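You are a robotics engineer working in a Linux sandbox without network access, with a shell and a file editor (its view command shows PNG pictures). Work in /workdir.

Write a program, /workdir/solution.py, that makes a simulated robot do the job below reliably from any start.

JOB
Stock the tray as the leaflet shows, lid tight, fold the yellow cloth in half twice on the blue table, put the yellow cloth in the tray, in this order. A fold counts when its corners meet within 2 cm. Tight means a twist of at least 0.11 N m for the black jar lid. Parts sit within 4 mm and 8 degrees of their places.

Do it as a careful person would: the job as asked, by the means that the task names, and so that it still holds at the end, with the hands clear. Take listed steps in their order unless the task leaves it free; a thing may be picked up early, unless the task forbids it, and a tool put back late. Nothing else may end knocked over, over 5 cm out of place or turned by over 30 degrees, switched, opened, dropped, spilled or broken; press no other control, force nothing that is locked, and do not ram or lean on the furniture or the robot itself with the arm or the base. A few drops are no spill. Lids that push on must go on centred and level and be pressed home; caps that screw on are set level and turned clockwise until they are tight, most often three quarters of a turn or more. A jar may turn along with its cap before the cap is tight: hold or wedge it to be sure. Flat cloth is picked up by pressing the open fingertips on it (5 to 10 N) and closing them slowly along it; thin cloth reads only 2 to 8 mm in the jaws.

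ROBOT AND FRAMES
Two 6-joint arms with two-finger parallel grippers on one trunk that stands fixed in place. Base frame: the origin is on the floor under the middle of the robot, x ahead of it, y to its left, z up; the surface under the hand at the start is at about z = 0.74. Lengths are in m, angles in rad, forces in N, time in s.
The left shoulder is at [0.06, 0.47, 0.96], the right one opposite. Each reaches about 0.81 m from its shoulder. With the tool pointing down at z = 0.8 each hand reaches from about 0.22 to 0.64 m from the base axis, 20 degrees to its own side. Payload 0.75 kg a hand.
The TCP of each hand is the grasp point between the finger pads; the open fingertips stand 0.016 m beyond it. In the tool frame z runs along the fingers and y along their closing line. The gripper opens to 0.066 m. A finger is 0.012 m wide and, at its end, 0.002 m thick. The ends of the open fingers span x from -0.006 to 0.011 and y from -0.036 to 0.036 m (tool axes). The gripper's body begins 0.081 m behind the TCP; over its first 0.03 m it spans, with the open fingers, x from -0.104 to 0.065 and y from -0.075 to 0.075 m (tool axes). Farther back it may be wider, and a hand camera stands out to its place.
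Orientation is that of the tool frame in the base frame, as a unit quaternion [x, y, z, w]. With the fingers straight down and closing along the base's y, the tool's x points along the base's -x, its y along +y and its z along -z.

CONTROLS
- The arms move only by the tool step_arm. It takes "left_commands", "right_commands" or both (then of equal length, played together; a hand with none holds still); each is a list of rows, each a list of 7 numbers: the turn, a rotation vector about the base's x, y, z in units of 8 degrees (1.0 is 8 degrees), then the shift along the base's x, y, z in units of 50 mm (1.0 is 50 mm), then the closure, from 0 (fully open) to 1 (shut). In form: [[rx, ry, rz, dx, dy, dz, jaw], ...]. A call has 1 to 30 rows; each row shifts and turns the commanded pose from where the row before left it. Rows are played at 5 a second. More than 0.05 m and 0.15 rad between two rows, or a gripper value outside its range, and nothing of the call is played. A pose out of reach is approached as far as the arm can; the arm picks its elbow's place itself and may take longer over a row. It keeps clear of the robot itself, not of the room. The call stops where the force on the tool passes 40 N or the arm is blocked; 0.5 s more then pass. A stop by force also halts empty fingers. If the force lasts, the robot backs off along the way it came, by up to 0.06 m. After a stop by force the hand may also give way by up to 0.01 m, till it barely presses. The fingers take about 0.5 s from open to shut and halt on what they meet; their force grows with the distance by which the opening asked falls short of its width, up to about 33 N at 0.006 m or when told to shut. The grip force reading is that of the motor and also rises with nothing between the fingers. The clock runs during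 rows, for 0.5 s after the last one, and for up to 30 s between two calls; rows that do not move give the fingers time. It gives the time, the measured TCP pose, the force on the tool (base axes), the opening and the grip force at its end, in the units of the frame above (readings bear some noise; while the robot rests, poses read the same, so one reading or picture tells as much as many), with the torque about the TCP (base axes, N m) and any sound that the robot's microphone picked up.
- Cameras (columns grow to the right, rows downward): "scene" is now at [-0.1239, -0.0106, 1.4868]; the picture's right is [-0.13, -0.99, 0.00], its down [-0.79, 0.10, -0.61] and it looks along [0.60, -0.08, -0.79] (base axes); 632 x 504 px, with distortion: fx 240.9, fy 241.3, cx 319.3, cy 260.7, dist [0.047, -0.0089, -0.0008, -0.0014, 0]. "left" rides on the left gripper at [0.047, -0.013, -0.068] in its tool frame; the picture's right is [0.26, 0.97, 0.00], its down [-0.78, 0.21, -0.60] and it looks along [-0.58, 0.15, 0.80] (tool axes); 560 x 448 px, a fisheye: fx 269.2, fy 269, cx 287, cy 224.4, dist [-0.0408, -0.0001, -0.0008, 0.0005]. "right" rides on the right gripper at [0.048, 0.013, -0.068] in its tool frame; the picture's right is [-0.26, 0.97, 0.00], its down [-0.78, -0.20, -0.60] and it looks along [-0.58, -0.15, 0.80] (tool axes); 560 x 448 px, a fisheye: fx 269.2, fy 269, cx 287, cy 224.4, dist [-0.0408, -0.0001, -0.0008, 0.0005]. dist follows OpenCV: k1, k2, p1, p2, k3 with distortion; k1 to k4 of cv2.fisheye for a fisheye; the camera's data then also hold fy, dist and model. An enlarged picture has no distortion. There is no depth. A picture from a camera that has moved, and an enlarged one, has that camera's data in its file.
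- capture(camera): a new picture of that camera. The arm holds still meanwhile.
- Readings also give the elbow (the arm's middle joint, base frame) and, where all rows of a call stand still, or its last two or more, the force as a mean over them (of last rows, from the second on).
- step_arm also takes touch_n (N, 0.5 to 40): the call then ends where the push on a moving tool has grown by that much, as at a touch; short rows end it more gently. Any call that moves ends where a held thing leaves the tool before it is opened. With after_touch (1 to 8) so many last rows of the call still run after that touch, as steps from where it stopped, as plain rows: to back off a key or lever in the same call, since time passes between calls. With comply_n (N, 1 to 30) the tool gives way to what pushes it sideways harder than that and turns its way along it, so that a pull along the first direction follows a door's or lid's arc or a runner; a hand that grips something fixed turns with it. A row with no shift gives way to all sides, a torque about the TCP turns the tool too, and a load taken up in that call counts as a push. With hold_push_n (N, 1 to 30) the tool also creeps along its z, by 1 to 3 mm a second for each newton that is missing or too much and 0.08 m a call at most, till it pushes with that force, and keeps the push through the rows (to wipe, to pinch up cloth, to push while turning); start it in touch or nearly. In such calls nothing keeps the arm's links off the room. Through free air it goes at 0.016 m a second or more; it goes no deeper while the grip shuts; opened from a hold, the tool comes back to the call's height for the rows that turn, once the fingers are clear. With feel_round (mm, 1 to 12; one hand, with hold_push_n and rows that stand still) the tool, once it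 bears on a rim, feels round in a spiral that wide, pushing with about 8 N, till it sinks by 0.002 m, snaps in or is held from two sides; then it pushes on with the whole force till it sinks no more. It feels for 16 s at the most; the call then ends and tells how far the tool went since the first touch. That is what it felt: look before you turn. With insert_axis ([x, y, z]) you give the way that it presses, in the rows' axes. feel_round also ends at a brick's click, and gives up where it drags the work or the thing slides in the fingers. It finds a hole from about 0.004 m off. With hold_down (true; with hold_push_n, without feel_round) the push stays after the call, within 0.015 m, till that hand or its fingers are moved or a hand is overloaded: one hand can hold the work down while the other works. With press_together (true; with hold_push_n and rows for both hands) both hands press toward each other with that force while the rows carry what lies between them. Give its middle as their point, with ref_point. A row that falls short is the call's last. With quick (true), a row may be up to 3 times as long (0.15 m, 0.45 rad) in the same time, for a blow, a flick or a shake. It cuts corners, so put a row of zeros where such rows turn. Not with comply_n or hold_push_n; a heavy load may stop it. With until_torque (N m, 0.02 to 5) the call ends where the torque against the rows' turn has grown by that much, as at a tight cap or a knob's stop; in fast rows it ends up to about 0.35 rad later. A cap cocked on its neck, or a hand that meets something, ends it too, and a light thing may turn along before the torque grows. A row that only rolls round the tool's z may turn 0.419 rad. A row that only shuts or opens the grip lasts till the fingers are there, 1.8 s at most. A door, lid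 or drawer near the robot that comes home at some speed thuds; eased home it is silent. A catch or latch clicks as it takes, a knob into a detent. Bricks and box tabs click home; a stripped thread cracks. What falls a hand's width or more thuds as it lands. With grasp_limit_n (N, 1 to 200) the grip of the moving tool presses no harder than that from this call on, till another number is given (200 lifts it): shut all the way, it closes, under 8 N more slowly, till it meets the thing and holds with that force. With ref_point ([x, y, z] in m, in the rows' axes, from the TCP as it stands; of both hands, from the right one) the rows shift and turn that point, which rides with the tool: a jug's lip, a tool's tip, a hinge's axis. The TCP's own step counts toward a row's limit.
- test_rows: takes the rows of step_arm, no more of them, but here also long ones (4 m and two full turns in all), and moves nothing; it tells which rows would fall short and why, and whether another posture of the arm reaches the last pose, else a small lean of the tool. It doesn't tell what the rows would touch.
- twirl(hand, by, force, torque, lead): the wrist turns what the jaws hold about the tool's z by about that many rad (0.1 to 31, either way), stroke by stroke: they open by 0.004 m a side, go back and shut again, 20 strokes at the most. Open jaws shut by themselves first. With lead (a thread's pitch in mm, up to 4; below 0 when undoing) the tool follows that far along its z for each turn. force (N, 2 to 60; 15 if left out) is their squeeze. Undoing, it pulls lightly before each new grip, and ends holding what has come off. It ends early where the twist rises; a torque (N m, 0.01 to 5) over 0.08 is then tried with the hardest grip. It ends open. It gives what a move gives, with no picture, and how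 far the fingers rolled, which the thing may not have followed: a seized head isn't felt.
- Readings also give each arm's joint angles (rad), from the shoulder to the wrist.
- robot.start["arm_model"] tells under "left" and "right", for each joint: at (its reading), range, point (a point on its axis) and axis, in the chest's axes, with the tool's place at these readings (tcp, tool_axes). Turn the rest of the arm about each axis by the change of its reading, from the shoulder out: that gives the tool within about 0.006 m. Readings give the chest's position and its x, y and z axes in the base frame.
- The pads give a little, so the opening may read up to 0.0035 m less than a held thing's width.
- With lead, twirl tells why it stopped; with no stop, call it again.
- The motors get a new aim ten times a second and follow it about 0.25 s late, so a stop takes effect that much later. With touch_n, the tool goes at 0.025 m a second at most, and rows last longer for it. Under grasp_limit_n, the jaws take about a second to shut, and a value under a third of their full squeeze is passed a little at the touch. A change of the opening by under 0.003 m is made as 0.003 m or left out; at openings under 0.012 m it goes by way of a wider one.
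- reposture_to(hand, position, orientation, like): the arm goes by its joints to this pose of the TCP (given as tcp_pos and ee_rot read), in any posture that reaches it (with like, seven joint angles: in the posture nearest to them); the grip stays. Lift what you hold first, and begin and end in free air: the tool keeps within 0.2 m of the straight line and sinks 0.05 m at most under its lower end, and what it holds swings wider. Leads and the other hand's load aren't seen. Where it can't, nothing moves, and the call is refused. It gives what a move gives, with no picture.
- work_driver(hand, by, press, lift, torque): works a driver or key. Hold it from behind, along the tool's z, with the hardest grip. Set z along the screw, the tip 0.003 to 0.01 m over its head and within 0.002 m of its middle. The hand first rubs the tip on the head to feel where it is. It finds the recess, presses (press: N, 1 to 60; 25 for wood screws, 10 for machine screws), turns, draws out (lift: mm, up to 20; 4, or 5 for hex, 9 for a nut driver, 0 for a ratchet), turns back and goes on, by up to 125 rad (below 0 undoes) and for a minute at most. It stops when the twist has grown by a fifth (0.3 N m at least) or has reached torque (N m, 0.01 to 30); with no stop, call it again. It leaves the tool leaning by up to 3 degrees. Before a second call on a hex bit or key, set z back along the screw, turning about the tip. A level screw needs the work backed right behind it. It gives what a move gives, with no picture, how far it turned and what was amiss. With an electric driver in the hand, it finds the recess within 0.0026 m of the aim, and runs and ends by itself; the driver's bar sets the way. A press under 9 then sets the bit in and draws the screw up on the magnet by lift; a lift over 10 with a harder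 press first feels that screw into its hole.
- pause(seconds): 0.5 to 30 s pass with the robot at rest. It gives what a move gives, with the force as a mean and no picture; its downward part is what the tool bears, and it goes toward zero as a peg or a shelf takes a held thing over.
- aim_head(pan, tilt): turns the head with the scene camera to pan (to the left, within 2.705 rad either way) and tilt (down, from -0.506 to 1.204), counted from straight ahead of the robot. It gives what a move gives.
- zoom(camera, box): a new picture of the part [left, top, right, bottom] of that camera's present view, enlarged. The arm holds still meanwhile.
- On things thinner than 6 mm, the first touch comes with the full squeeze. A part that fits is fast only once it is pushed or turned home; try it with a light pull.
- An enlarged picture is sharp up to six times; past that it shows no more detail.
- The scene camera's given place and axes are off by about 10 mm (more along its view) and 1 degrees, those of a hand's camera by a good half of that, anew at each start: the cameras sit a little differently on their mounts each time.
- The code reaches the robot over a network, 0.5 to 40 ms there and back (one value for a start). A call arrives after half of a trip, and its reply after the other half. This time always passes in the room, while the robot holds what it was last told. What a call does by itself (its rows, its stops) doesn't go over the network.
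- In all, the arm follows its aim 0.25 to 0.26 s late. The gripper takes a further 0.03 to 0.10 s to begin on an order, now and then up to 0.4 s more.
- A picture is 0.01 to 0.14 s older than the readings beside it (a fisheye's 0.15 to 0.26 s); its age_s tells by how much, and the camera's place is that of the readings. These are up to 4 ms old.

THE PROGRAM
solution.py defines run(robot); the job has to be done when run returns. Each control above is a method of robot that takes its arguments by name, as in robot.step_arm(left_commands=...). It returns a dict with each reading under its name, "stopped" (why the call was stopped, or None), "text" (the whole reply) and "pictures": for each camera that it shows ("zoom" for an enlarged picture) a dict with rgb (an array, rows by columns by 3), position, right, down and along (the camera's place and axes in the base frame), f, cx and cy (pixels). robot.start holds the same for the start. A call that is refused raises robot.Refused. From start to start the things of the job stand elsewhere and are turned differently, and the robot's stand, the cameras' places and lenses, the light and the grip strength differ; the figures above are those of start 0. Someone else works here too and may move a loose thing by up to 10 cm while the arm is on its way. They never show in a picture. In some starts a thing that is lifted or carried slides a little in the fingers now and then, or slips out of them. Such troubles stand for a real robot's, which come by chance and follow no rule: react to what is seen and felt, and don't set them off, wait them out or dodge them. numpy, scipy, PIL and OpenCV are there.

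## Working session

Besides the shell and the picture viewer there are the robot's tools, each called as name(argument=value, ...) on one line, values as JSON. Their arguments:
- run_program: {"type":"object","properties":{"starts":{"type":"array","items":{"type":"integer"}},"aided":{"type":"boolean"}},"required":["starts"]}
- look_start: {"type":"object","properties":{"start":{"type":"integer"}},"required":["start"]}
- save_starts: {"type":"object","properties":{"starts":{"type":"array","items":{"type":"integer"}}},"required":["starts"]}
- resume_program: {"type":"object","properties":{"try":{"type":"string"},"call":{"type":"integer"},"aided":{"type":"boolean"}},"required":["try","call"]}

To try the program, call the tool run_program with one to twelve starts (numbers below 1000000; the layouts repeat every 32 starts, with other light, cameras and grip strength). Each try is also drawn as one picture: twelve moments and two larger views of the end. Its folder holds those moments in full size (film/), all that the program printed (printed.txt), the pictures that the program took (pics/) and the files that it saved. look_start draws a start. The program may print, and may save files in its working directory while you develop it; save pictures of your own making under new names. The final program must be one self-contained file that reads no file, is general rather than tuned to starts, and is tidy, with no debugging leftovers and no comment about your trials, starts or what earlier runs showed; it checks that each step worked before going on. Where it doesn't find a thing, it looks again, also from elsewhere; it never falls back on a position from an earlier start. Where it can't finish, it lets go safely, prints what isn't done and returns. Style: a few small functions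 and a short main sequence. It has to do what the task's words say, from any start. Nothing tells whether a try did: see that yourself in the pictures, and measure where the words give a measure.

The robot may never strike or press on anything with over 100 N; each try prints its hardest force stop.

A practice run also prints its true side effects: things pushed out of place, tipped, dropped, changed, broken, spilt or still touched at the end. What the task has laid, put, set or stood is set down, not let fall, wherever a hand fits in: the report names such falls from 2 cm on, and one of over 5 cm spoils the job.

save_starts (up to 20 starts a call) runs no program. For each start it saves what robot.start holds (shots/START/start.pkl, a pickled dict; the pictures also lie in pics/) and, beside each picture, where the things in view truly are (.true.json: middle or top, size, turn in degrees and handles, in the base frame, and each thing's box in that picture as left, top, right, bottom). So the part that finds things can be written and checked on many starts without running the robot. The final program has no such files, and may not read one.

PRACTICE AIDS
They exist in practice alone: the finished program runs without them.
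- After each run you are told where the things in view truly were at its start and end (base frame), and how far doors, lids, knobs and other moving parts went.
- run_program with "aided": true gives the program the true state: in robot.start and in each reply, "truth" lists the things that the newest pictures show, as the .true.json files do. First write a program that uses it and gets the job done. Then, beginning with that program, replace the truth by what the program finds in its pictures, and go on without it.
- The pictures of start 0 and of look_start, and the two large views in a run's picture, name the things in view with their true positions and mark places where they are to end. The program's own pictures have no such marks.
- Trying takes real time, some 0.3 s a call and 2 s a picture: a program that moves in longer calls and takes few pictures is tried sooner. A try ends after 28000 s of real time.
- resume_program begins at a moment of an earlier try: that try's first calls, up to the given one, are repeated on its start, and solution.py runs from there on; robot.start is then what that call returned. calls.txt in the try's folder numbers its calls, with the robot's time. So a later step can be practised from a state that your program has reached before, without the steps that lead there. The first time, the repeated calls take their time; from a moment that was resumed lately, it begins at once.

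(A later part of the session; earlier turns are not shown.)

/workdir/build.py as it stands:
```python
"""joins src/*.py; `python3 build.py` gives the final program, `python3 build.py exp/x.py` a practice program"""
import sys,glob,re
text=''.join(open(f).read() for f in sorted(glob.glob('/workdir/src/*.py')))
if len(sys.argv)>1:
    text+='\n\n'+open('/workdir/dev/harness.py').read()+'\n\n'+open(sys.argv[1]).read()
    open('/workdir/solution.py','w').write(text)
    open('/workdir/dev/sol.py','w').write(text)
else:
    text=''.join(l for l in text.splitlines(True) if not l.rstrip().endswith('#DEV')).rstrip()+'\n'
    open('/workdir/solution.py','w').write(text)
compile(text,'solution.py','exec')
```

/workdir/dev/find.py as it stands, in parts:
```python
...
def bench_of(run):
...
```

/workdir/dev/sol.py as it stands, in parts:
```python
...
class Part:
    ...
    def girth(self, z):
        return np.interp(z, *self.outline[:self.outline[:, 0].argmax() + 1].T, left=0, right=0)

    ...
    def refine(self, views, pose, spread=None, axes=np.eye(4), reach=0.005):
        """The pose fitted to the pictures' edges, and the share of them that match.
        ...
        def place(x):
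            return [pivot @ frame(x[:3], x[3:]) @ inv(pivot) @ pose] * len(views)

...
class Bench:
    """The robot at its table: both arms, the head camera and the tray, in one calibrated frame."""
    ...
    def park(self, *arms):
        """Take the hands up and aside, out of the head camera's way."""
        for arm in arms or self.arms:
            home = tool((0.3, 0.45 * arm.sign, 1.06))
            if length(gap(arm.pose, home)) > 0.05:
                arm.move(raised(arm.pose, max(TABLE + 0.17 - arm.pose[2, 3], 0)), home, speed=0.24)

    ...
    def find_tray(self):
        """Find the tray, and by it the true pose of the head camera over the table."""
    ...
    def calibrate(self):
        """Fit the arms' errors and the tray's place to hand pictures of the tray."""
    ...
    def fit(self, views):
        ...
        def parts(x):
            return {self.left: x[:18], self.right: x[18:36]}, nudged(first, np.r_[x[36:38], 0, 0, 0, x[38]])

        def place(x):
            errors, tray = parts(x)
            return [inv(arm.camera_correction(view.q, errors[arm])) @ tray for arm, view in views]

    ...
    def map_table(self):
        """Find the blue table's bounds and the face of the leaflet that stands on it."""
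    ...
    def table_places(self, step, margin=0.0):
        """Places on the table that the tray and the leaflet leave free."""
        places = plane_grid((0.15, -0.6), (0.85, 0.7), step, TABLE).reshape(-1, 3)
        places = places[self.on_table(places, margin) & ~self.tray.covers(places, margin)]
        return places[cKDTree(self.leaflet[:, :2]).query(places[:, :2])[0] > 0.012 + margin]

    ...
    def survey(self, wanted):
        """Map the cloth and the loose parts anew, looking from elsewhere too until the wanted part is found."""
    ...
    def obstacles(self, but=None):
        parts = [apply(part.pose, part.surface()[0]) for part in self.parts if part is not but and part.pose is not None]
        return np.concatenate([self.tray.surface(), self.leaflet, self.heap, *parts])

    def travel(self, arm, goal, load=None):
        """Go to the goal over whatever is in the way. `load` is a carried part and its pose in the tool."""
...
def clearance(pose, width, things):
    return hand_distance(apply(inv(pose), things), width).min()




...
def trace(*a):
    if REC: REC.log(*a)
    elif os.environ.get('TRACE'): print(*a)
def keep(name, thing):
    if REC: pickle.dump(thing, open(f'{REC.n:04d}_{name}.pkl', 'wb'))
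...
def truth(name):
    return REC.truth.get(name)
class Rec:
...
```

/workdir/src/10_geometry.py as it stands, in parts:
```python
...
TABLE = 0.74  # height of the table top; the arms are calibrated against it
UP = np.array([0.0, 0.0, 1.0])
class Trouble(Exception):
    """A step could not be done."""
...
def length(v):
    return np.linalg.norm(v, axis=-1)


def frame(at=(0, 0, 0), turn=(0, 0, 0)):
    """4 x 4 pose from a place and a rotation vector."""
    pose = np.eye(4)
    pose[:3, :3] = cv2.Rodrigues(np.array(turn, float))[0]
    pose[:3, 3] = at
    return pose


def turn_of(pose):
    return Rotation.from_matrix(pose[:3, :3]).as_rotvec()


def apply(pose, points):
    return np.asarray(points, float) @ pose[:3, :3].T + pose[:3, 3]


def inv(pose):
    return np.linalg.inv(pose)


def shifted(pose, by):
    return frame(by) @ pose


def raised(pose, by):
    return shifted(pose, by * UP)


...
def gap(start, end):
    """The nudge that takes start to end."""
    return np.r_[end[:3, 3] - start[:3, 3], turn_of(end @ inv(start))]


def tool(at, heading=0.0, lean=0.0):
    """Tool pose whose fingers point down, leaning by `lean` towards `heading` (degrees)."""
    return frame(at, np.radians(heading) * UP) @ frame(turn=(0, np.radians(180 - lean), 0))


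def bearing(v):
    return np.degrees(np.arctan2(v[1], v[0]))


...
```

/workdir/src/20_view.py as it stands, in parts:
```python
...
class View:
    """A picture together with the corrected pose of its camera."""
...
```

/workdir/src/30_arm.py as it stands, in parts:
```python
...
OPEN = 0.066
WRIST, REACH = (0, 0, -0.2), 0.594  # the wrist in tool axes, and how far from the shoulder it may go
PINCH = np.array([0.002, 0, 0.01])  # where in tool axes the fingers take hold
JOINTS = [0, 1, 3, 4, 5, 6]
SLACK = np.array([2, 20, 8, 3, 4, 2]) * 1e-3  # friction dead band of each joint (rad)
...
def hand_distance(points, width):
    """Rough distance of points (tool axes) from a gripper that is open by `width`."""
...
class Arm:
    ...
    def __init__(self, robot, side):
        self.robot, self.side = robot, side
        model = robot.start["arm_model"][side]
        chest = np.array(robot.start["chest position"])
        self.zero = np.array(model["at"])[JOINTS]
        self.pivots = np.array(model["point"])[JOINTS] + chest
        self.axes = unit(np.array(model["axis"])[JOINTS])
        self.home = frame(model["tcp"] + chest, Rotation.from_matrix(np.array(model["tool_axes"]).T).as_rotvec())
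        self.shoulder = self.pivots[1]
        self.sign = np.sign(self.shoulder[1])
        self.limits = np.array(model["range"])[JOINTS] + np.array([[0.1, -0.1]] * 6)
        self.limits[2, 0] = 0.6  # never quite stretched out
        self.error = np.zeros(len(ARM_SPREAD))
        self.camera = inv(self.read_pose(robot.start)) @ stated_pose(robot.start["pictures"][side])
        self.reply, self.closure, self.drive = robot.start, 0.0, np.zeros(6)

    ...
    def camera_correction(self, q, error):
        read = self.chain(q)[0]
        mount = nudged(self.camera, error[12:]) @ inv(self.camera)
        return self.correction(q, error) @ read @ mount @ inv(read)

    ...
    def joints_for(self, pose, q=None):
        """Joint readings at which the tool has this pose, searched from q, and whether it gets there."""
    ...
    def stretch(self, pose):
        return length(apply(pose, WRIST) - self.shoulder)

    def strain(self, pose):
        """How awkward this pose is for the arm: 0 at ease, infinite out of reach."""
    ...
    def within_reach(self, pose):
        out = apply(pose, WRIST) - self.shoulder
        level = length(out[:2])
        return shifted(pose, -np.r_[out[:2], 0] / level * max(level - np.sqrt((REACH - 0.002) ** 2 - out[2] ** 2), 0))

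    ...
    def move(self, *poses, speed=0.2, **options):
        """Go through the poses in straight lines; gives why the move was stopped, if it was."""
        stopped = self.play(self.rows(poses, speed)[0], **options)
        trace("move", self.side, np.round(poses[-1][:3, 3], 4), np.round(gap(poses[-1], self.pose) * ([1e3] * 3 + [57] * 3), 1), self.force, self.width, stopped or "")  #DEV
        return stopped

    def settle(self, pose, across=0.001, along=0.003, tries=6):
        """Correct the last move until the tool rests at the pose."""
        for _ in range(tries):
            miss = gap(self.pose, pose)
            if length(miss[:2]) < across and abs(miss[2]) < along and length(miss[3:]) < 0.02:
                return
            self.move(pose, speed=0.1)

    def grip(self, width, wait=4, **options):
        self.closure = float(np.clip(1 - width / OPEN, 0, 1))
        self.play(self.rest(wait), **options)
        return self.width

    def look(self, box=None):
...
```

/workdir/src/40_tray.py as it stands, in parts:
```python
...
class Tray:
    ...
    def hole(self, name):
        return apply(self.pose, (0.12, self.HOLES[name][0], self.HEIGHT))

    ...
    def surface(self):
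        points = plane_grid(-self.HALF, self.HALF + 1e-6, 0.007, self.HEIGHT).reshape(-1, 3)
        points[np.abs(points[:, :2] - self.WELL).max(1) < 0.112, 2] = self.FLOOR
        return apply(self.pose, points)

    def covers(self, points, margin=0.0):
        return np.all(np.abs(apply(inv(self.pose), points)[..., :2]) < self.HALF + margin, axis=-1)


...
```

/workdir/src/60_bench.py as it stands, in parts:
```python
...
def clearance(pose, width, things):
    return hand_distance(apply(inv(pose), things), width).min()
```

View /tmp/m.png

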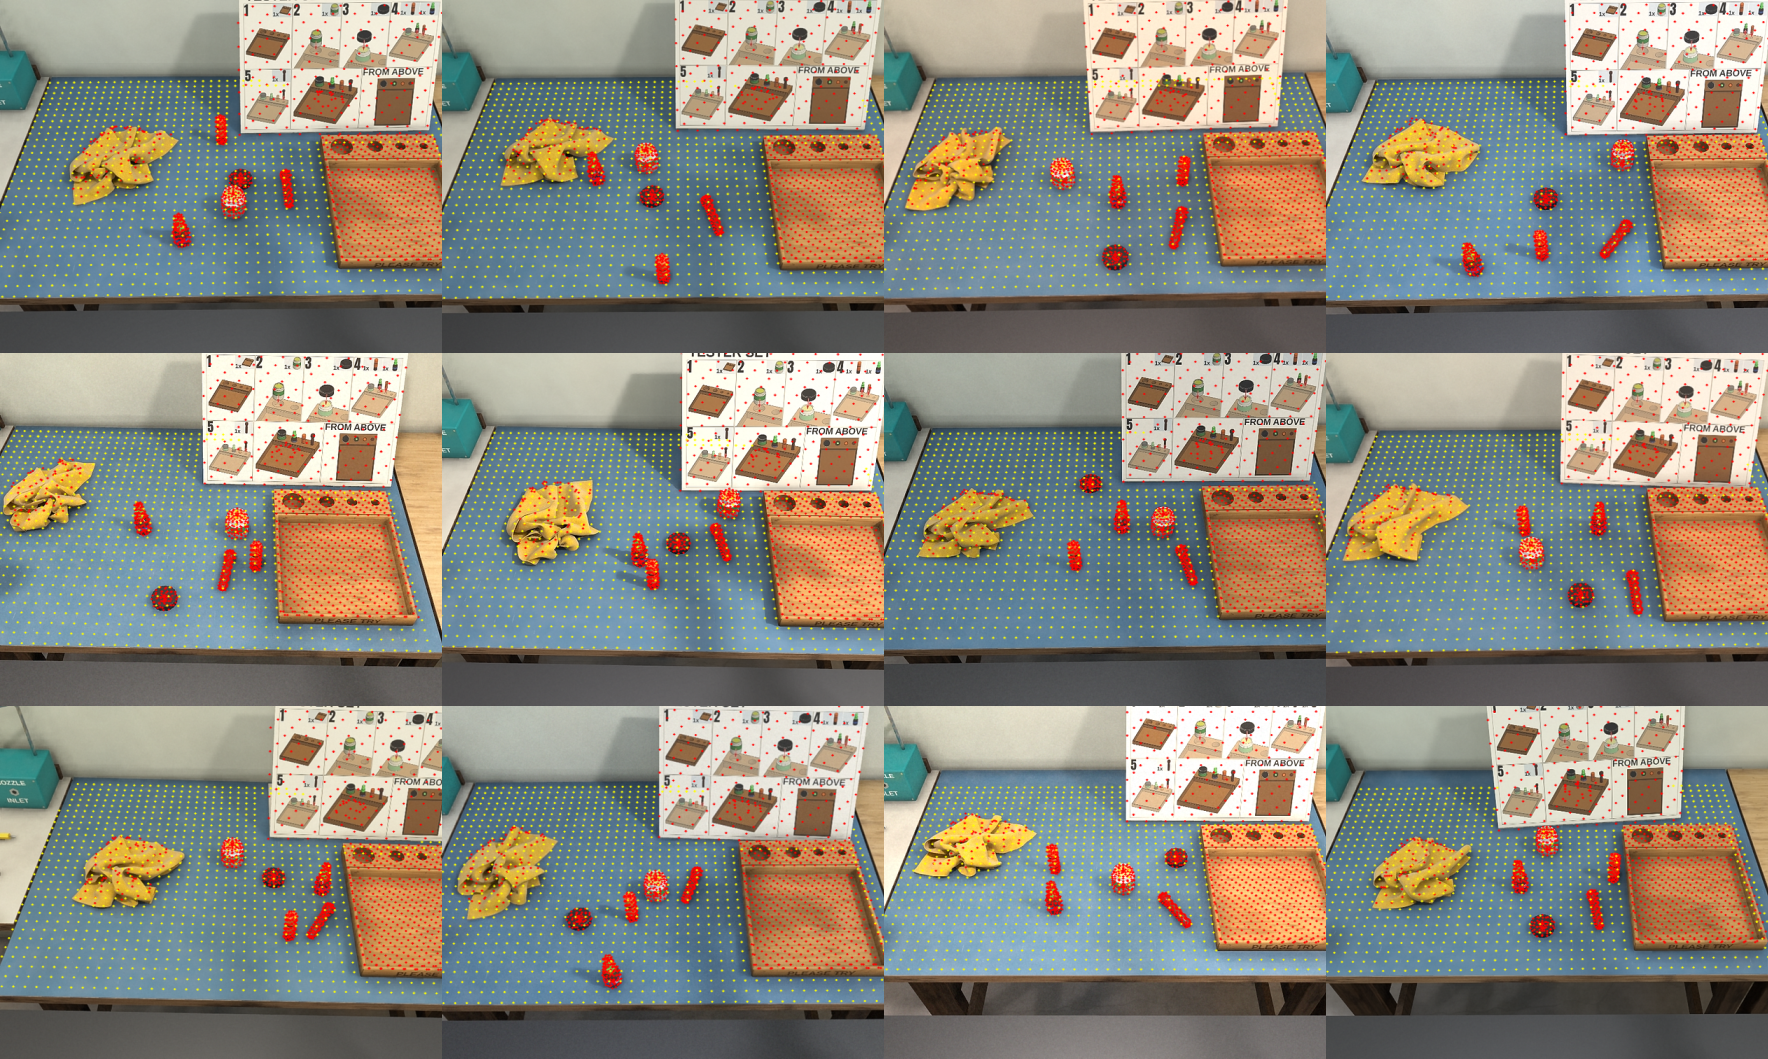

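```bash
cd /workdir && cat > src/70_stock.py <<'E'
# ---------------------------------------------------------------- stocking the tray

DEPTH = 0.022  # of the holes
PLAY = 0.016  # how much wider than a part the fingers open


def opening(part, play=PLAY):
    return min(2 * part.girth(part.grip) + play, OPEN)


def effort(arm, pose, width, things):
    """The cost of working at this pose: infinite where the arm cannot get or the hand does not fit."""
    if arm.stretch(pose) > REACH:
        return np.inf
    room = min(clearance(raised(pose, up), width, things) for up in (0, 0.03))
    if room < 0.003:
        return np.inf
    return arm.strain(pose) + 0.1 * arm.strain(arm.within_reach(raised(pose, 0.06))) + 0.01 / min(room, 0.02)


def holds(part, pose):
    """Ways to take the part at this pose: (lean, tool pose) for the fingers round its gripping height."""
    if pose[2, 2] > 0.5:
        ways = [(lean, heading) for lean in (0, 10, 20, 30) for heading in range(0, 360, 15)]
    else:
        ways = [(lean, bearing(pose[:3, 2]) + flip) for lean in (-28, 0, 15, 30) for flip in (0, 180)]
    return [(lean, tool(apply(pose, UP * part.grip), heading, lean) @ frame(-PINCH)) for lean, heading in ways]


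def best_placing(arm, part, held, goals, things):
    """The cheapest of the goal poses for a part with this pose in the tool: (cost, tool pose)."""
    poses = [goal @ inv(held) for goal in goals]
    return min(((effort(arm, pose, opening(part, 0.008), things), pose) for pose in poses), key=lambda p: p[0])


def best_move(bench, arm, part, pose, goals):
    """The cheapest way for an arm to take the part at `pose` to one of the goals: (cost, tool pose to take it)."""
    things, best, placings = bench.obstacles(part), (np.inf, None), {}
    for lean, hand in holds(part, pose):
        cost = effort(arm, hand, opening(part), things) + abs(lean) / 15
        if cost < best[0]:
            key = lean if pose[2, 2] > 0.5 else hand.tobytes()
            if key not in placings:
                placings[key] = best_placing(arm, part, inv(hand) @ pose, goals, things)[0]
            best = min(best, (cost + placings[key], hand), key=lambda b: b[0])
    return best


def spins(pose):
    return [pose @ frame(turn=np.radians(spin) * UP) for spin in range(0, 360, 15)]


def seat(bench, part):
    """The part's pose when it is in its place."""
    if part.name == "lid":
        return raised(frame(bench.parts[0].pose[:3, 3]), 0.04)
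    return frame(bench.tray.hole(part.name) - DEPTH * UP)


def plan(bench, part):
    """Arm, tool pose to take the part, and its goals: its seat or else a free spot that suits the right arm."""
    seats = spins(seat(bench, part))
    cost, hand = best_move(bench, bench.right, part, part.pose, seats)
    if cost < 6:
        return bench.right, hand, seats
    spots = bench.table_places(0.02, 0.05)
    room = cKDTree(bench.obstacles(part)[:, :2]).query(spots[:, :2])[0]
    far = np.max([length(spots - arm.shoulder) for arm in bench.arms], 0)
    best = (cost, bench.right, hand, seats)
    for spot in spots[np.argsort(far - 2 * np.minimum(room, 0.07))[:12]]:
        for heading in [None] if part.pose[2, 2] > 0.5 else range(-135, 180, 45):
            stance = part.stance(heading)
            pose = shifted(stance, spot - apply(stance, UP * part.height / 2) * [1, 1, 0])
            later = best_move(bench, bench.right, part, pose, seats)[0] + 2
            if later < best[0]:
                goals = spins(pose) if heading is None else [shifted(
                    frame(turn=np.radians(heading - bearing(part.pose[:3, 2])) * UP) @ frame(turn=turn_of(part.pose)), pose[:3, 3])]
                for arm in bench.arms:
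                    now, hand = best_move(bench, arm, part, part.pose, goals)
                    best = min(best, (later + now / 4, arm, hand, goals), key=lambda b: b[0])
        if best[3] is not seats:
            break
    if best[0] == np.inf:
        raise Trouble(f"no hand can get at the {part.name}")
    return best[1:]


def close_look(arm, part, pose):
    """An enlarged hand picture of the part at this pose."""
    whole = View(arm.picture, arm.camera_correction(arm.q, arm.error))
    return arm.look()


def take(bench, arm, part, hand):
    """Grip the part, checking by the hand's camera that it is still there; gives its pose in the tool."""
    held = inv(hand) @ part.pose
    top = apply(part.pose, part.surface()[0])[:, 2].max()
    arm.closure = 1 - opening(part) / OPEN
    bench.travel(arm, arm.within_reach(raised(hand, top + 0.03 - hand[2, 3])))
    for _ in range(4):
        pose, share = part.refine([arm.look()], part.pose, reach=0.008)
        trace("take", part.name, round(share, 2), np.round(gap(part.pose, pose)[:3] * 1000, 1), np.round(gap(pose @ inv(held), arm.pose) * 1000, 1))  #DEV
        if share < 0.5:
            break
        part.pose, hand = pose, pose @ inv(held)
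        miss = gap(arm.pose, hand)[:3]
        if length(miss[:2]) < 0.002 and abs(miss[2]) < 0.003:
            held = inv(arm.pose) @ pose
            if abs(arm.grip(0, 5) - 2 * part.girth(part.grip) + 0.001) < 0.004:
                held[1, 3] -= apply(held, UP * part.grip)[1]
                return held
            arm.grip(opening(part))
            break
        if miss[2] < -0.02:
            arm.move(raised(hand, -0.7 * miss[2]), raised(hand, 0.008), speed=0.12)
        arm.settle(hand, along=0.0015)
    arm.move(arm.within_reach(raised(arm.pose, 0.08)))
    return None


def let_go(arm, part):
    arm.grip(opening(part, 0.01))
    arm.move(raised(arm.pose, 0.02), speed=0.08)
    arm.move(arm.within_reach(raised(arm.pose, 0.05)))


def sight_held(bench, arm, part, held):
    """The part's pose in the tool as the hand's and the head's cameras show it now; None if it is not there."""
    hand = arm.pose
    views = [arm.look(), bench.look(apply(hand @ held, UP * part.height / 2), 0.05)]
    views[1].hand, views[1].width = hand, arm.width
    pose, share = part.refine(views, hand @ held, [0.004, 0.001, 0.004, 0.015, 0.15, 0.015], hand)
    trace("held", part.name, round(share, 2), np.round(gap(held, inv(hand) @ pose) * ([1e3] * 3 + [57] * 3), 1))  #DEV
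    keep("held", (part.name, pose, [(v.pose, v.hand) for v in views], bench.tray.pose))  #DEV
    return inv(hand) @ pose if share > 0.35 else None


def lower(arm, pose, step=0.006):
    """Go down to the pose in short steps that correct sideways; gives how far above it the hand was halted."""
    for _ in range(30):
        before = arm.pose[2, 3] - pose[2, 3]
        if before < 0.0008:
            break
        down = min(before, step)
        arm.move(raised(pose, before - down), speed=0.06)
        if arm.pose[2, 3] - pose[2, 3] > before - 0.3 * down and down > 0.002:
            break
    return arm.pose[2, 3] - pose[2, 3]


def put(bench, arm, part, held, goals):
    """Carry the part to the best of the goals and lower it there; gives whether it got there."""
    things = bench.obstacles(part)
    rim = DEPTH if bench.tray.covers(goals[0][:3, 3]) and part.name != "lid" else 0.012 * (part.name == "lid")
    hand = best_placing(arm, part, held, goals, things)[1]
    arm.move(raised(arm.pose, 0.012), speed=0.1)
    if bench.travel(arm, arm.within_reach(raised(hand, rim + 0.03)), (part, held)):
        return False
    for attempt in range(4):
        arm.move(raised(hand, rim + 0.012), speed=0.1)
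        held = sight_held(bench, arm, part, held)
        if held is None:
            return False
        hand = best_placing(arm, part, held, goals, things)[1]
        arm.settle(raised(hand, rim + 0.004), 0.0005, 0.002)
        short = lower(arm, raised(hand, -0.008))
        trace("put", part.name, round(short - 0.008, 4))  #DEV
        if short < 0.008 + max(rim / 2, 0.004):
            part.pose = arm.pose @ held
            return True
    return False


def stock(bench, part):
    """Bring a part to its place, by way of a free spot if the right hand cannot take it there at once."""
    for _ in range(7):
        bench.survey(part)
        arm, hand, goals = plan(bench, part)
        trace("plan", part.name, arm.side, hand[:3, 3], np.round(hand[:3, 2], 2), goals[0][:3, 3])  #DEV
        held = take(bench, arm, part, hand)
        if held is None:
            continue
        done = put(bench, arm, part, held, goals)
        if done and part.name == "lid" and bench.tray.covers(part.pose[:3, 3]):
            bench.loose.remove(part)
            return
        let_go(arm, part)
        if done and bench.tray.covers(part.pose[:3, 3]):
            bench.loose.remove(part)
            return
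    raise Trouble(f"the {part.name} could not be brought to its place")


E
python3 - <<'E'
p='/workdir/src/70_stock.py'; s=open(p).read()
i=s.index('def close_look'); j=s.index('def take(')
open(p,'w').write(s[:i]+s[j:])
E
cat > exp/stock.py <<'E'
def report(b):
    for n in ('white tester jar','black jar lid','tester spray','orange roll-on','massage stick','wooden tray'):
        t=truth(n); trace('truth',n,t['centre'],t['yaw'],t['tilt'])
def run(robot):
    robot=Rec(robot); b=Bench(robot)
    b.park(); b.find_tray(); b.calibrate(); b.map_table()
    keep('cal',dict(left=b.left.error,right=b.right.error,correction=b.correction,tray=b.tray.pose,head=b.head))
    try:
        for p in b.parts:
            stock(b,p)
            if p.name=='lid': let_go(b.right,p)
            b.look(b.tray.hole('spray'),0.12); report(b)
    except Trouble as e: print(e)
    b.park()
E
python3 build.py exp/stock.py; cat > dev/plan.py <<'E'
from find import *
for run in sorted(glob.glob('/workdir/runs/010_*')):
    b=bench_of(run); b.survey(b.parts[0]); print(run[-2:])
    for p in b.parts:
        t0=time.time(); out=[]
        for k in range(4):
            try: arm,hand,goals=plan(b,p)
            except Trouble as e: out.append('FAIL'); break
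            held=inv(hand)@p.pose; c,h2=best_placing(arm,p,held,goals,b.obstacles(p)); p.pose=h2@held
            f=lambda h:f'l{np.degrees(np.arccos(-h[2,2]*.99999)):.0f} h{bearing(np.cross(h[:3,1],UP)):.0f}'
            out.append(f'{arm.side[0]} {f(hand)} -> {np.round(p.pose[:2,3],2)} {f(h2)} c{c:.1f}')
            if b.tray.covers(p.pose[:3,3]): break
        print('  ',p.name,' | '.join(out),f'{time.time()-t0:.1f}s')
E
cd dev; python3 plan.py
```

```text
32
   jar r l10 h60 -> [ 0.57 -0.2 ] l10 h15 c2.2 0.2s
   lid r l20 h45 -> [ 0.57 -0.2 ] l20 h30 c2.0 0.1s
   spray r l20 h60 -> [ 0.57 -0.27] l20 h15 c0.6 0.1s
   roll-on FAIL 3.4s
   stick r l0 h-178 -> [ 0.57 -0.38] l88 h-105 c1.4 0.1s
34
   jar l l10 h-30 -> [ 0.31 -0.02] l10 h-60 c0.5 | r l0 h75 -> [ 0.57 -0.2 ] l0 h30 c2.8 0.8s
   lid r l30 h45 -> [ 0.57 -0.2 ] l30 h-0 c2.3 0.1s
   spray l l0 h-30 -> [ 0.31 -0.02] l0 h-60 c0.6 | r l0 h75 -> [ 0.57 -0.27] l0 h15 c0.5 0.8s
   roll-on r l0 h60 -> [ 0.57 -0.33] l0 h45 c0.8 0.3s
   stick r l0 h-164 -> [ 0.57 -0.38] l88 h-105 c1.4 0.1s
35
   jar l l10 h-30 -> [ 0.39 -0.02] l10 h-15 c1.0 | r l10 h45 -> [ 0.57 -0.2 ] l10 h15 c2.2 0.9s
   lid r l10 h60 -> [ 0.57 -0.2 ] l10 h15 c2.1 0.3s
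   spray r l20 h45 -> [ 0.57 -0.27] l20 h15 c0.6 0.2s
   roll-on r l0 h30 -> [ 0.57 -0.33] l0 h45 c0.8 0.3s
   stick r l0 h163 -> [ 0.57 -0.38] l88 h-105 c1.4 0.1s
36
   jar r l10 h45 -> [ 0.57 -0.2 ] l10 h15 c2.2 0.2s
   lid r l20 h60 -> [ 0.57 -0.2 ] l20 h45 c2.0 0.1s
   spray r l30 h75 -> [ 0.57 -0.27] l30 h60 c1.0 0.1s
   roll-on r l10 h60 -> [ 0.57 -0.33] l10 h45 c0.9 0.3s
   stick r l0 h144 -> [ 0.57 -0.38] l88 h-105 c1.4 0.1s
37
   jar r l30 h60 -> [ 0.57 -0.1 ] l30 h45 c2.7 1.9s
   lid r l30 h60 -> [ 0.57 -0.1 ] l30 h60 c2.1 0.0s
   spray l l0 h-30 -> [0.31 0.  ] l0 h-60 c0.5 | r l10 h60 -> [ 0.57 -0.17] l10 h30 c0.8 0.8s
   roll-on r l10 h60 -> [ 0.57 -0.22] l10 h45 c0.8 0.3s
   stick l l0 h-9 -> [0.31 0.04] l0 h-90 c0.5 | r l0 h90 -> [ 0.57 -0.27] l88 h-105 c1.6 0.6s
38
   jar r l20 h30 -> [ 0.57 -0.21] l20 h15 c2.6 0.1s
   lid r l20 h45 -> [ 0.57 -0.21] l20 h15 c2.1 0.1s
   spray r l30 h30 -> [ 0.57 -0.28] l30 h60 c1.0 0.1s
   roll-on r l20 h60 -> [ 0.57 -0.33] l20 h45 c1.1 0.2s
   stick r l0 h-165 -> [ 0.57 -0.38] l88 h-105 c1.4 0.1s
39
   jar r l10 h45 -> [ 0.58 -0.2 ] l10 h15 c2.2 0.2s
   lid FAIL 3.9s
   spray r l30 h45 -> [ 0.58 -0.27] l30 h-15 c0.9 0.1s
   roll-on r l30 h60 -> [ 0.58 -0.32] l30 h45 c1.4 0.1s
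   stick r l0 h-167 -> [ 0.58 -0.37] l88 h-105 c1.4 0.1s
41
   jar r l30 h60 -> [ 0.57 -0.21] l30 h75 c2.9 0.1s
   lid r l10 h60 -> [ 0.57 -0.21] l10 h15 c1.9 0.4s
   spray r l20 h45 -> [ 0.57 -0.28] l20 h15 c0.6 0.2s
   roll-on l l10 h-45 -> [0.31 0.  ] l10 h-60 c0.5 | r l0 h60 -> [ 0.57 -0.33] l0 h45 c0.8 0.9s
   stick r l0 h-177 -> [ 0.57 -0.38] l88 h-105 c1.4 0.1s
50
   jar l l30 h-45 -> [0.31 0.  ] l30 h-15 c1.0 | r l0 h60 -> [ 0.57 -0.25] l0 h15 c2.4 0.8s
   lid r l20 h45 -> [ 0.57 -0.25] l20 h15 c2.0 0.1s
   spray r l0 h30 -> [ 0.57 -0.32] l0 h15 c0.5 0.3s
   roll-on r l0 h45 -> [ 0.57 -0.37] l0 h45 c0.8 0.3s
   stick r l0 h148 -> [ 0.57 -0.42] l88 h-105 c1.3 0.1s
51
   jar l l10 h-45 -> [0.31 0.  ] l10 h-60 c0.5 | r l10 h60 -> [ 0.57 -0.15] l10 h15 c2.8 0.9s
   lid l l0 h-45 -> [0.31 0.  ] l0 h-60 c0.5 | r l10 h60 -> [ 0.57 -0.15] l10 h45 c2.6 0.9s
   spray r l20 h75 -> [ 0.57 -0.22] l20 h30 c0.6 0.1s
   roll-on r l30 h60 -> [ 0.57 -0.27] l30 h60 c1.3 0.1s
   stick l l30 h-19 -> [0.34 0.03] l30 h-135 c1.2 | r l0 h45 -> [ 0.57 -0.32] l88 h-105 c1.5 0.6s
54
   jar r l30 h45 -> [ 0.62 -0.2 ] l30 h45 c2.7 0.1s
   lid r l30 h0 -> [ 0.62 -0.2 ] l30 h0 c2.1 3.1s
   spray l l0 h-45 -> [0.37 0.  ] l0 h-60 c1.0 | r l10 h60 -> [ 0.62 -0.27] l10 h15 c0.9 0.8s
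   roll-on l l10 h-30 -> [0.37 0.  ] l10 h-60 c0.5 | r l10 h60 -> [ 0.62 -0.32] l10 h45 c1.0 0.9s
   stick r l0 h-146 -> [ 0.62 -0.37] l88 h-120 c2.0 0.0s
55
   jar FAIL 2.2s
   lid FAIL 1.5s
   spray l l10 h-45 -> [0.35 0.  ] l10 h-60 c0.5 | r l20 h60 -> [ 0.62 -0.23] l20 h15 c0.6 0.8s
   roll-on r l20 h75 -> [ 0.62 -0.28] l20 h30 c0.9 0.2s
   stick r l0 h-172 -> [ 0.62 -0.33] l88 h-120 c2.0 0.1s
```

```bash
cd /workdir && python3 - <<'E'
p='src/60_bench.py'; s=open(p).read()
s=s.replace('''    return hand_distance(apply(inv(pose), things), width).min()
''','''    """How far the hand is from these points, and its body from the table."""
    return min(hand_distance(apply(inv(pose), things), width).min(), apply(pose, BODY)[:, 2].min() - TABLE - 0.008)
''')
open(p,'w').write(s)
p='src/30_arm.py'; s=open(p).read()
s=s.replace('''JOINTS =''','''BODY = np.array([(-0.12, 0, -0.081), (0.068, 0, -0.058), (0, 0.078, -0.08), (0, -0.078, -0.08)])  # its corners
JOINTS =''')
open(p,'w').write(s)
p='src/70_stock.py'; s=open(p).read()
s=s.replace("for lean in (0, 10, 20, 30) for","for lean in (0, 10, 20, 30, 37, 45) for")
s=s.replace("for lean in (-28, 0, 15, 30) for","for lean in (-28, -20, 0, 15, 30) for")
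open(p,'w').write(s)
E
python3 build.py exp/stock.py; cd dev; python3 plan.py | grep -E "^[0-9]|stick|FAIL|l37|l45"
```

```text
32
   roll-on l l37 h-45 -> [0.31 0.  ] l37 h-105 c1.2 | r l0 h60 -> [ 0.57 -0.33] l0 h45 c0.8 0.9s
   stick r l0 h2 -> [0.28 0.03] l0 h-45 c1.1 | r l20 h-45 -> [ 0.57 -0.38] l68 h90 c1.8 0.8s
34
   stick r l0 h16 -> [0.28 0.03] l0 h-45 c1.1 | r l20 h-45 -> [ 0.57 -0.38] l68 h90 c1.8 0.8s
35
   stick r l20 h-17 -> [ 0.57 -0.38] l68 h90 c1.8 0.1s
36
   stick r l20 h-36 -> [ 0.57 -0.38] l68 h90 c1.8 0.1s
37
   stick l l0 h171 -> [ 0.34 -0.03] l0 h-45 c0.5 | r l20 h135 -> [ 0.57 -0.27] l68 h90 c1.9 0.7s
38
   stick r l15 h15 -> [ 0.34 -0.03] l15 h135 c0.9 | r l20 h135 -> [ 0.57 -0.38] l68 h90 c1.8 0.8s
39
   lid FAIL 4.4s
   stick r l20 h13 -> [ 0.58 -0.37] l68 h90 c1.8 0.1s
41
   stick r l20 h3 -> [ 0.57 -0.38] l68 h90 c1.9 0.1s
50
   stick r l20 h-32 -> [ 0.57 -0.42] l68 h90 c1.8 0.1s
51
   stick l l30 h-19 -> [0.28 0.03] l30 h-45 c1.6 | r l20 h-45 -> [ 0.57 -0.32] l68 h90 c1.8 0.6s
54
   lid r l37 h-15 -> [ 0.62 -0.2 ] l37 h0 c2.3 4.2s
   stick r l0 h34 -> [0.34 0.03] l0 h-45 c1.4 | r l20 h-45 -> [ 0.62 -0.37] l68 h75 c1.8 0.6s
55
   jar l l37 h-45 -> [0.35 0.  ] l37 h-105 c1.2 | r l20 h45 -> [ 0.62 -0.16] l20 h30 c3.2 0.6s
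   stick r l0 h8 -> [0.32 0.03] l0 h-45 c1.0 | r l20 h-45 -> [ 0.62 -0.33] l68 h75 c2.0 0.5s
```

```bash
cd /workdir/dev && cat > /tmp/a.py <<'E'
from find import *
b=bench_of('/workdir/runs/010_start39'); b.survey(b.parts[0]); p=b.parts[1]; things=b.obstacles(p); arm=b.left
for lean,h in holds(p,p.pose):
    if arm.stretch(h)<REACH:
        d=hand_distance(apply(inv(h),things),opening(p)); print(lean,round(bearing(np.cross(h[:3,1],UP))),arm.stretch(h).round(3),clearance(h,opening(p),things).round(4),things[d.argmin()],arm.strain(h),arm.joints_for(h))
E
PYTHONPATH=. python3 /tmp/a.py
```

```text
Traceback (most recent call last):
  File "/tmp/a.py", line 1, in <module>
    from find import *
  File "/workdir/dev/find.py", line 1, in <module>
    from prof import *
  File "/workdir/dev/prof.py", line 2, in <module>
    from replay import *
  File "/workdir/dev/replay.py", line 2, in <module>
    import numpy as np, pickle, cv2, glob, os
ModuleNotFoundError: No module named 'cv2'
```

```bash
cd /workdir/dev && cp /tmp/a.py t.py && python3 t.py
```

```text
37 -60 0.593 0.0145 [0.58   0.22   0.7615] inf (array([ 0.5207,  1.2476,  0.6101,  0.3884,  0.7774, -0.7776]), np.True_)
37 -45 0.581 0.0145 [0.58   0.22   0.7615] inf (array([ 0.5719,  1.1651,  0.7803,  0.1818,  0.5875, -0.3865]), np.True_)
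37 -30 0.578 0.0145 [0.5279 0.0254 0.7677] inf (array([ 0.628 ,  1.1506,  0.8109, -0.1671,  0.5452,  0.1617]), np.True_)
37 -15 0.585 0.0136 [0.5249 0.0217 0.7944] inf (array([ 0.6826,  1.194 ,  0.7222, -0.4605,  0.6614,  0.6501]), np.True_)
45 0 0.587 -0.0028 [0.5257 0.0138 0.8173] inf (array([ 0.7538,  1.2375,  0.7006, -0.8529,  0.7314,  1.2121]), np.True_)
45 -60 0.576 0.0013 [0.58   0.22   0.7615] inf (array([ 0.5   ,  1.1737,  0.8301,  0.6837,  0.585 , -1.0746]), np.True_)
45 -45 0.561 0.0013 [0.58   0.22   0.7615] 1.1634084239920282 (array([ 0.562 ,  1.1041,  0.9774,  0.4579,  0.3437, -0.6636]), np.True_)
45 -30 0.557 0.0013 [0.5279 0.0255 0.763 ] 1.1954156919329957 (array([ 0.6307,  1.0911,  1.0057, -0.2875,  0.2746,  0.2824]), np.True_)
45 -15 0.566 0.0013 [0.5263 0.0234 0.7794] inf (array([ 0.6974,  1.1299,  0.9247, -0.7754,  0.4486,  0.9664]), np.True_)
```

```bash
cd /workdir && python3 - <<'E'
p='src/30_arm.py'; s=open(p).read()
s=s.replace('np.array([[0.1, -0.1]] * 6)','[0.04, -0.04]')
open(p,'w').write(s)
p='src/70_stock.py'; s=open(p).read()
s=s.replace("(0, 10, 20, 30, 37, 45)","(0, 10, 20, 30, 36, 42)")
open(p,'w').write(s)
E
python3 build.py exp/stock.py; cd dev; python3 plan.py | grep -E "FAIL|l36|l42"
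```

```text
   roll-on l l36 h-30 -> [0.31 0.  ] l36 h-105 c1.2 | r l0 h60 -> [ 0.57 -0.33] l0 h45 c0.8 0.9s
   lid l l36 h-30 -> [0.31 0.  ] l36 h-135 c1.4 | r l10 h60 -> [ 0.58 -0.2 ] l10 h45 c2.1 0.9s
   spray r l42 h60 -> [ 0.62 -0.27] l42 h60 c1.2 0.1s
   spray r l42 h45 -> [ 0.62 -0.23] l42 h-15 c1.2 0.1s
```

run_program(starts=[34,35,54], aided=true)

```text
start 34: the program ran to its end; ended at 173 s after 162 calls; force stops 0; side effects: none; picture: runs/011_start34/film.png
truly, at the start (base frame, m): white tester jar middle [0.544, 0.084, 0.766], turned 114.0 degrees; tester spray middle [0.508, 0.185, 0.779], turned 75.0 degrees; orange roll-on middle [0.28, 0.043, 0.775], turned -27.0 degrees; massage stick middle [0.412, -0.047, 0.749], turned -74.0 degrees; black jar lid middle [0.459, 0.07, 0.747], turned -119.0 degrees; yellow cloth middle [0.57, 0.298, 0.758], its own corners [[0.517, 0.238, 0.741], [0.494, 0.38, 0.742], [0.631, 0.268, 0.755], [0.627, 0.163, 0.741]], 28% lying open; blue table top [0.546, 0.018, 0.74], turned 90.0 degrees; tray top [0.416, -0.282, 0.746], turned -90.0 degrees; red coupling middle [0.516, 0.572, 0.748], turned 90.0 degrees; yellow plug middle [0.624, 0.573, 0.746], turned 90.0 degrees; wooden tray middle [0.45, -0.282, 0.755], turned -90.0 degrees; blue coupling middle [0.461, 0.672, 0.748], turned 90.0 degrees
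truly, at the end (base frame, m): white tester jar middle [0.571, -0.202, 0.776], turned 84.0 degrees; tester spray middle [0.508, 0.185, 0.779], turned 75.0 degrees; orange roll-on middle [0.28, 0.043, 0.775], turned -27.0 degrees; massage stick middle [0.412, -0.047, 0.749], turned -74.0 degrees; black jar lid middle [0.571, -0.202, 0.804], turned -135.0 degrees; yellow cloth middle [0.57, 0.298, 0.758], its own corners [[0.517, 0.238, 0.741], [0.494, 0.38, 0.742], [0.631, 0.268, 0.755], [0.627, 0.163, 0.741]], 28% lying open; blue table top [0.546, 0.018, 0.74], turned 90.0 degrees; tray top [0.416, -0.282, 0.746], turned -90.0 degrees; spray carton middle [0.346, -0.56, 0.756], turned -6.0 degrees; soap middle [0.461, -0.56, 0.75], turned -6.0 degrees; wooden tray middle [0.45, -0.282, 0.755], turned -90.0 degrees; red coupling middle [0.516, 0.572, 0.748], turned 90.0 degrees; balm tin middle [0.551, -0.565, 0.749], turned -90.0 degrees; gift box inner wall middle [0.446, -0.673, 0.741], turned to -0.0 degrees (shut 90.0, open 0.0); gift box right front ear middle [0.325, -0.726, 0.741], turned to -0.0 degrees (shut 90.0, open 0.0); blue coupling middle [0.461, 0.672, 0.748], turned 90.0 degrees
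truly, parts that move: gift box inner wall turns from 90 (shut) to 0 (open) degrees: -0 at the start, -0 to -0 on the way, -0 at the end; gift box right front ear turns from 90 (shut) to 0 (open) degrees: -0 at the start, -0 to -0 on the way, -0 at the end; gift box wall top turns from 90 (shut) to 0 (open) degrees: -0 at the start, -0 to -0 on the way, -0 at the end; gift box front wall turns from 90 (shut) to 0 (open) degrees: -0 at the start, -0 to -0 on the way, -0 at the end
no hand can get at the lid

start 35: the program ran to its end; ended at 190 s after 146 calls; force stops 0; side effects: none; picture: runs/011_start35/film.png
truly, at the start (base frame, m): white tester jar middle [0.498, 0.133, 0.766], turned 73.0 degrees; tester spray middle [0.442, 0.022, 0.779], turned -59.0 degrees; orange roll-on middle [0.492, -0.109, 0.775], turned 145.0 degrees; massage stick middle [0.376, -0.092, 0.749], turned -107.0 degrees; black jar lid middle [0.315, 0.026, 0.747], turned -125.0 degrees; yellow cloth middle [0.529, 0.352, 0.758], its own corners [[0.484, 0.29, 0.741], [0.429, 0.434, 0.753], [0.563, 0.339, 0.778], [0.616, 0.258, 0.743]], 29% lying open; blue table top [0.546, 0.018, 0.74], turned 90.0 degrees; tray top [0.416, -0.282, 0.746], turned -90.0 degrees; wooden tray middle [0.45, -0.282, 0.755], turned -90.0 degrees; tray leaflet middle [0.739, -0.124, 0.873], turned -89.0 degrees
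truly, at the end (base frame, m): white tester jar middle [0.413, -0.06, 0.762], turned -80.0 degrees; tester spray middle [0.442, 0.022, 0.779], turned -59.0 degrees; orange roll-on middle [0.494, -0.11, 0.775], turned 146.0 degrees; massage stick middle [0.376, -0.092, 0.749], turned -108.0 degrees; black jar lid middle [0.315, 0.026, 0.747], turned -125.0 degrees; yellow cloth middle [0.529, 0.352, 0.758], its own corners [[0.484, 0.29, 0.741], [0.429, 0.434, 0.753], [0.563, 0.339, 0.778], [0.616, 0.258, 0.743]], 29% lying open; blue table top [0.546, 0.018, 0.74], turned 90.0 degrees; tray top [0.416, -0.282, 0.746], turned -90.0 degrees; spray carton middle [0.346, -0.56, 0.756], turned -6.0 degrees; soap middle [0.461, -0.56, 0.75], turned -6.0 degrees; wooden tray middle [0.45, -0.282, 0.755], turned -90.0 degrees; red coupling middle [0.516, 0.572, 0.748], turned 90.0 degrees; balm tin middle [0.551, -0.565, 0.749], turned -90.0 degrees; gift box inner wall middle [0.446, -0.673, 0.741], turned to -0.0 degrees (shut 90.0, open 0.0); blue coupling middle [0.461, 0.672, 0.748], turned 90.0 degrees; gift box right front ear middle [0.326, -0.726, 0.741], turned to -0.0 degrees (shut 90.0, open 0.0)
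truly, parts that move: gift box inner wall turns from 90 (shut) to 0 (open) degrees: -0 at the start, -0 to -0 on the way, -0 at the end; gift box right front ear turns from 90 (shut) to 0 (open) degrees: -0 at the start, -0 to -0 on the way, -0 at the end; gift box wall top turns from 90 (shut) to 0 (open) degrees: -0 at the start, -0 to -0 on the way, -0 at the end
no hand can get at the jar

start 54: the program ran to its end; ended at 131 s after 123 calls; force stops 0; side effects: none; picture: runs/011_start54/film.png
truly, at the start (base frame, m): white tester jar middle [0.499, 0.01, 0.766], turned -136.0 degrees; tester spray middle [0.444, 0.144, 0.779], turned 176.0 degrees; orange roll-on middle [0.545, 0.153, 0.775], turned -170.0 degrees; massage stick middle [0.435, -0.09, 0.749], turned -56.0 degrees; black jar lid middle [0.576, -0.104, 0.747], turned -17.0 degrees; yellow cloth middle [0.602, 0.344, 0.757], its own corners [[0.551, 0.283, 0.741], [0.54, 0.451, 0.746], [0.644, 0.32, 0.76], [0.657, 0.205, 0.741]], 30% lying open; blue table top [0.596, 0.018, 0.74], turned 90.0 degrees; tray top [0.466, -0.282, 0.746], turned -90.0 degrees; wooden tray middle [0.5, -0.282, 0.755], turned -90.0 degrees
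truly, at the end (base frame, m): white tester jar middle [0.621, -0.202, 0.776], turned -139.0 degrees; tester spray middle [0.444, 0.144, 0.779], turned 176.0 degrees; orange roll-on middle [0.545, 0.153, 0.775], turned -170.0 degrees; massage stick middle [0.435, -0.09, 0.749], turned -56.0 degrees; black jar lid middle [0.576, -0.104, 0.747], turned -17.0 degrees; yellow cloth middle [0.602, 0.344, 0.757], its own corners [[0.551, 0.283, 0.741], [0.54, 0.451, 0.746], [0.644, 0.32, 0.76], [0.657, 0.205, 0.741]], 30% lying open; blue table top [0.596, 0.018, 0.74], turned 90.0 degrees; tray top [0.466, -0.282, 0.746], turned -90.0 degrees; spray carton middle [0.396, -0.56, 0.756], turned -6.0 degrees; soap middle [0.511, -0.56, 0.75], turned -6.0 degrees; wooden tray middle [0.5, -0.282, 0.755], turned -90.0 degrees; gift box right front ear middle [0.375, -0.726, 0.741], turned to -0.0 degrees (shut 90.0, open 0.0); red coupling middle [0.566, 0.572, 0.748], turned 90.0 degrees; gift box inner wall middle [0.496, -0.673, 0.741], turned to -0.0 degrees (shut 90.0, open 0.0); blue coupling middle [0.511, 0.672, 0.748], turned 90.0 degrees
truly, parts that move: gift box right front ear turns from 90 (shut) to 0 (open) degrees: -0 at the start, -0 to -0 on the way, -0 at the end; gift box inner wall turns from 90 (shut) to 0 (open) degrees: -0 at the start, -0 to -0 on the way, -0 at the end; gift box wall top turns from 90 (shut) to 0 (open) degrees: -0 at the start, -0 to -0 on the way, -0 at the end; gift box front wall turns from 90 (shut) to 0 (open) degrees: -0 at the start, -0 to -0 on the way, -0 at the end
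the jar was not found
```

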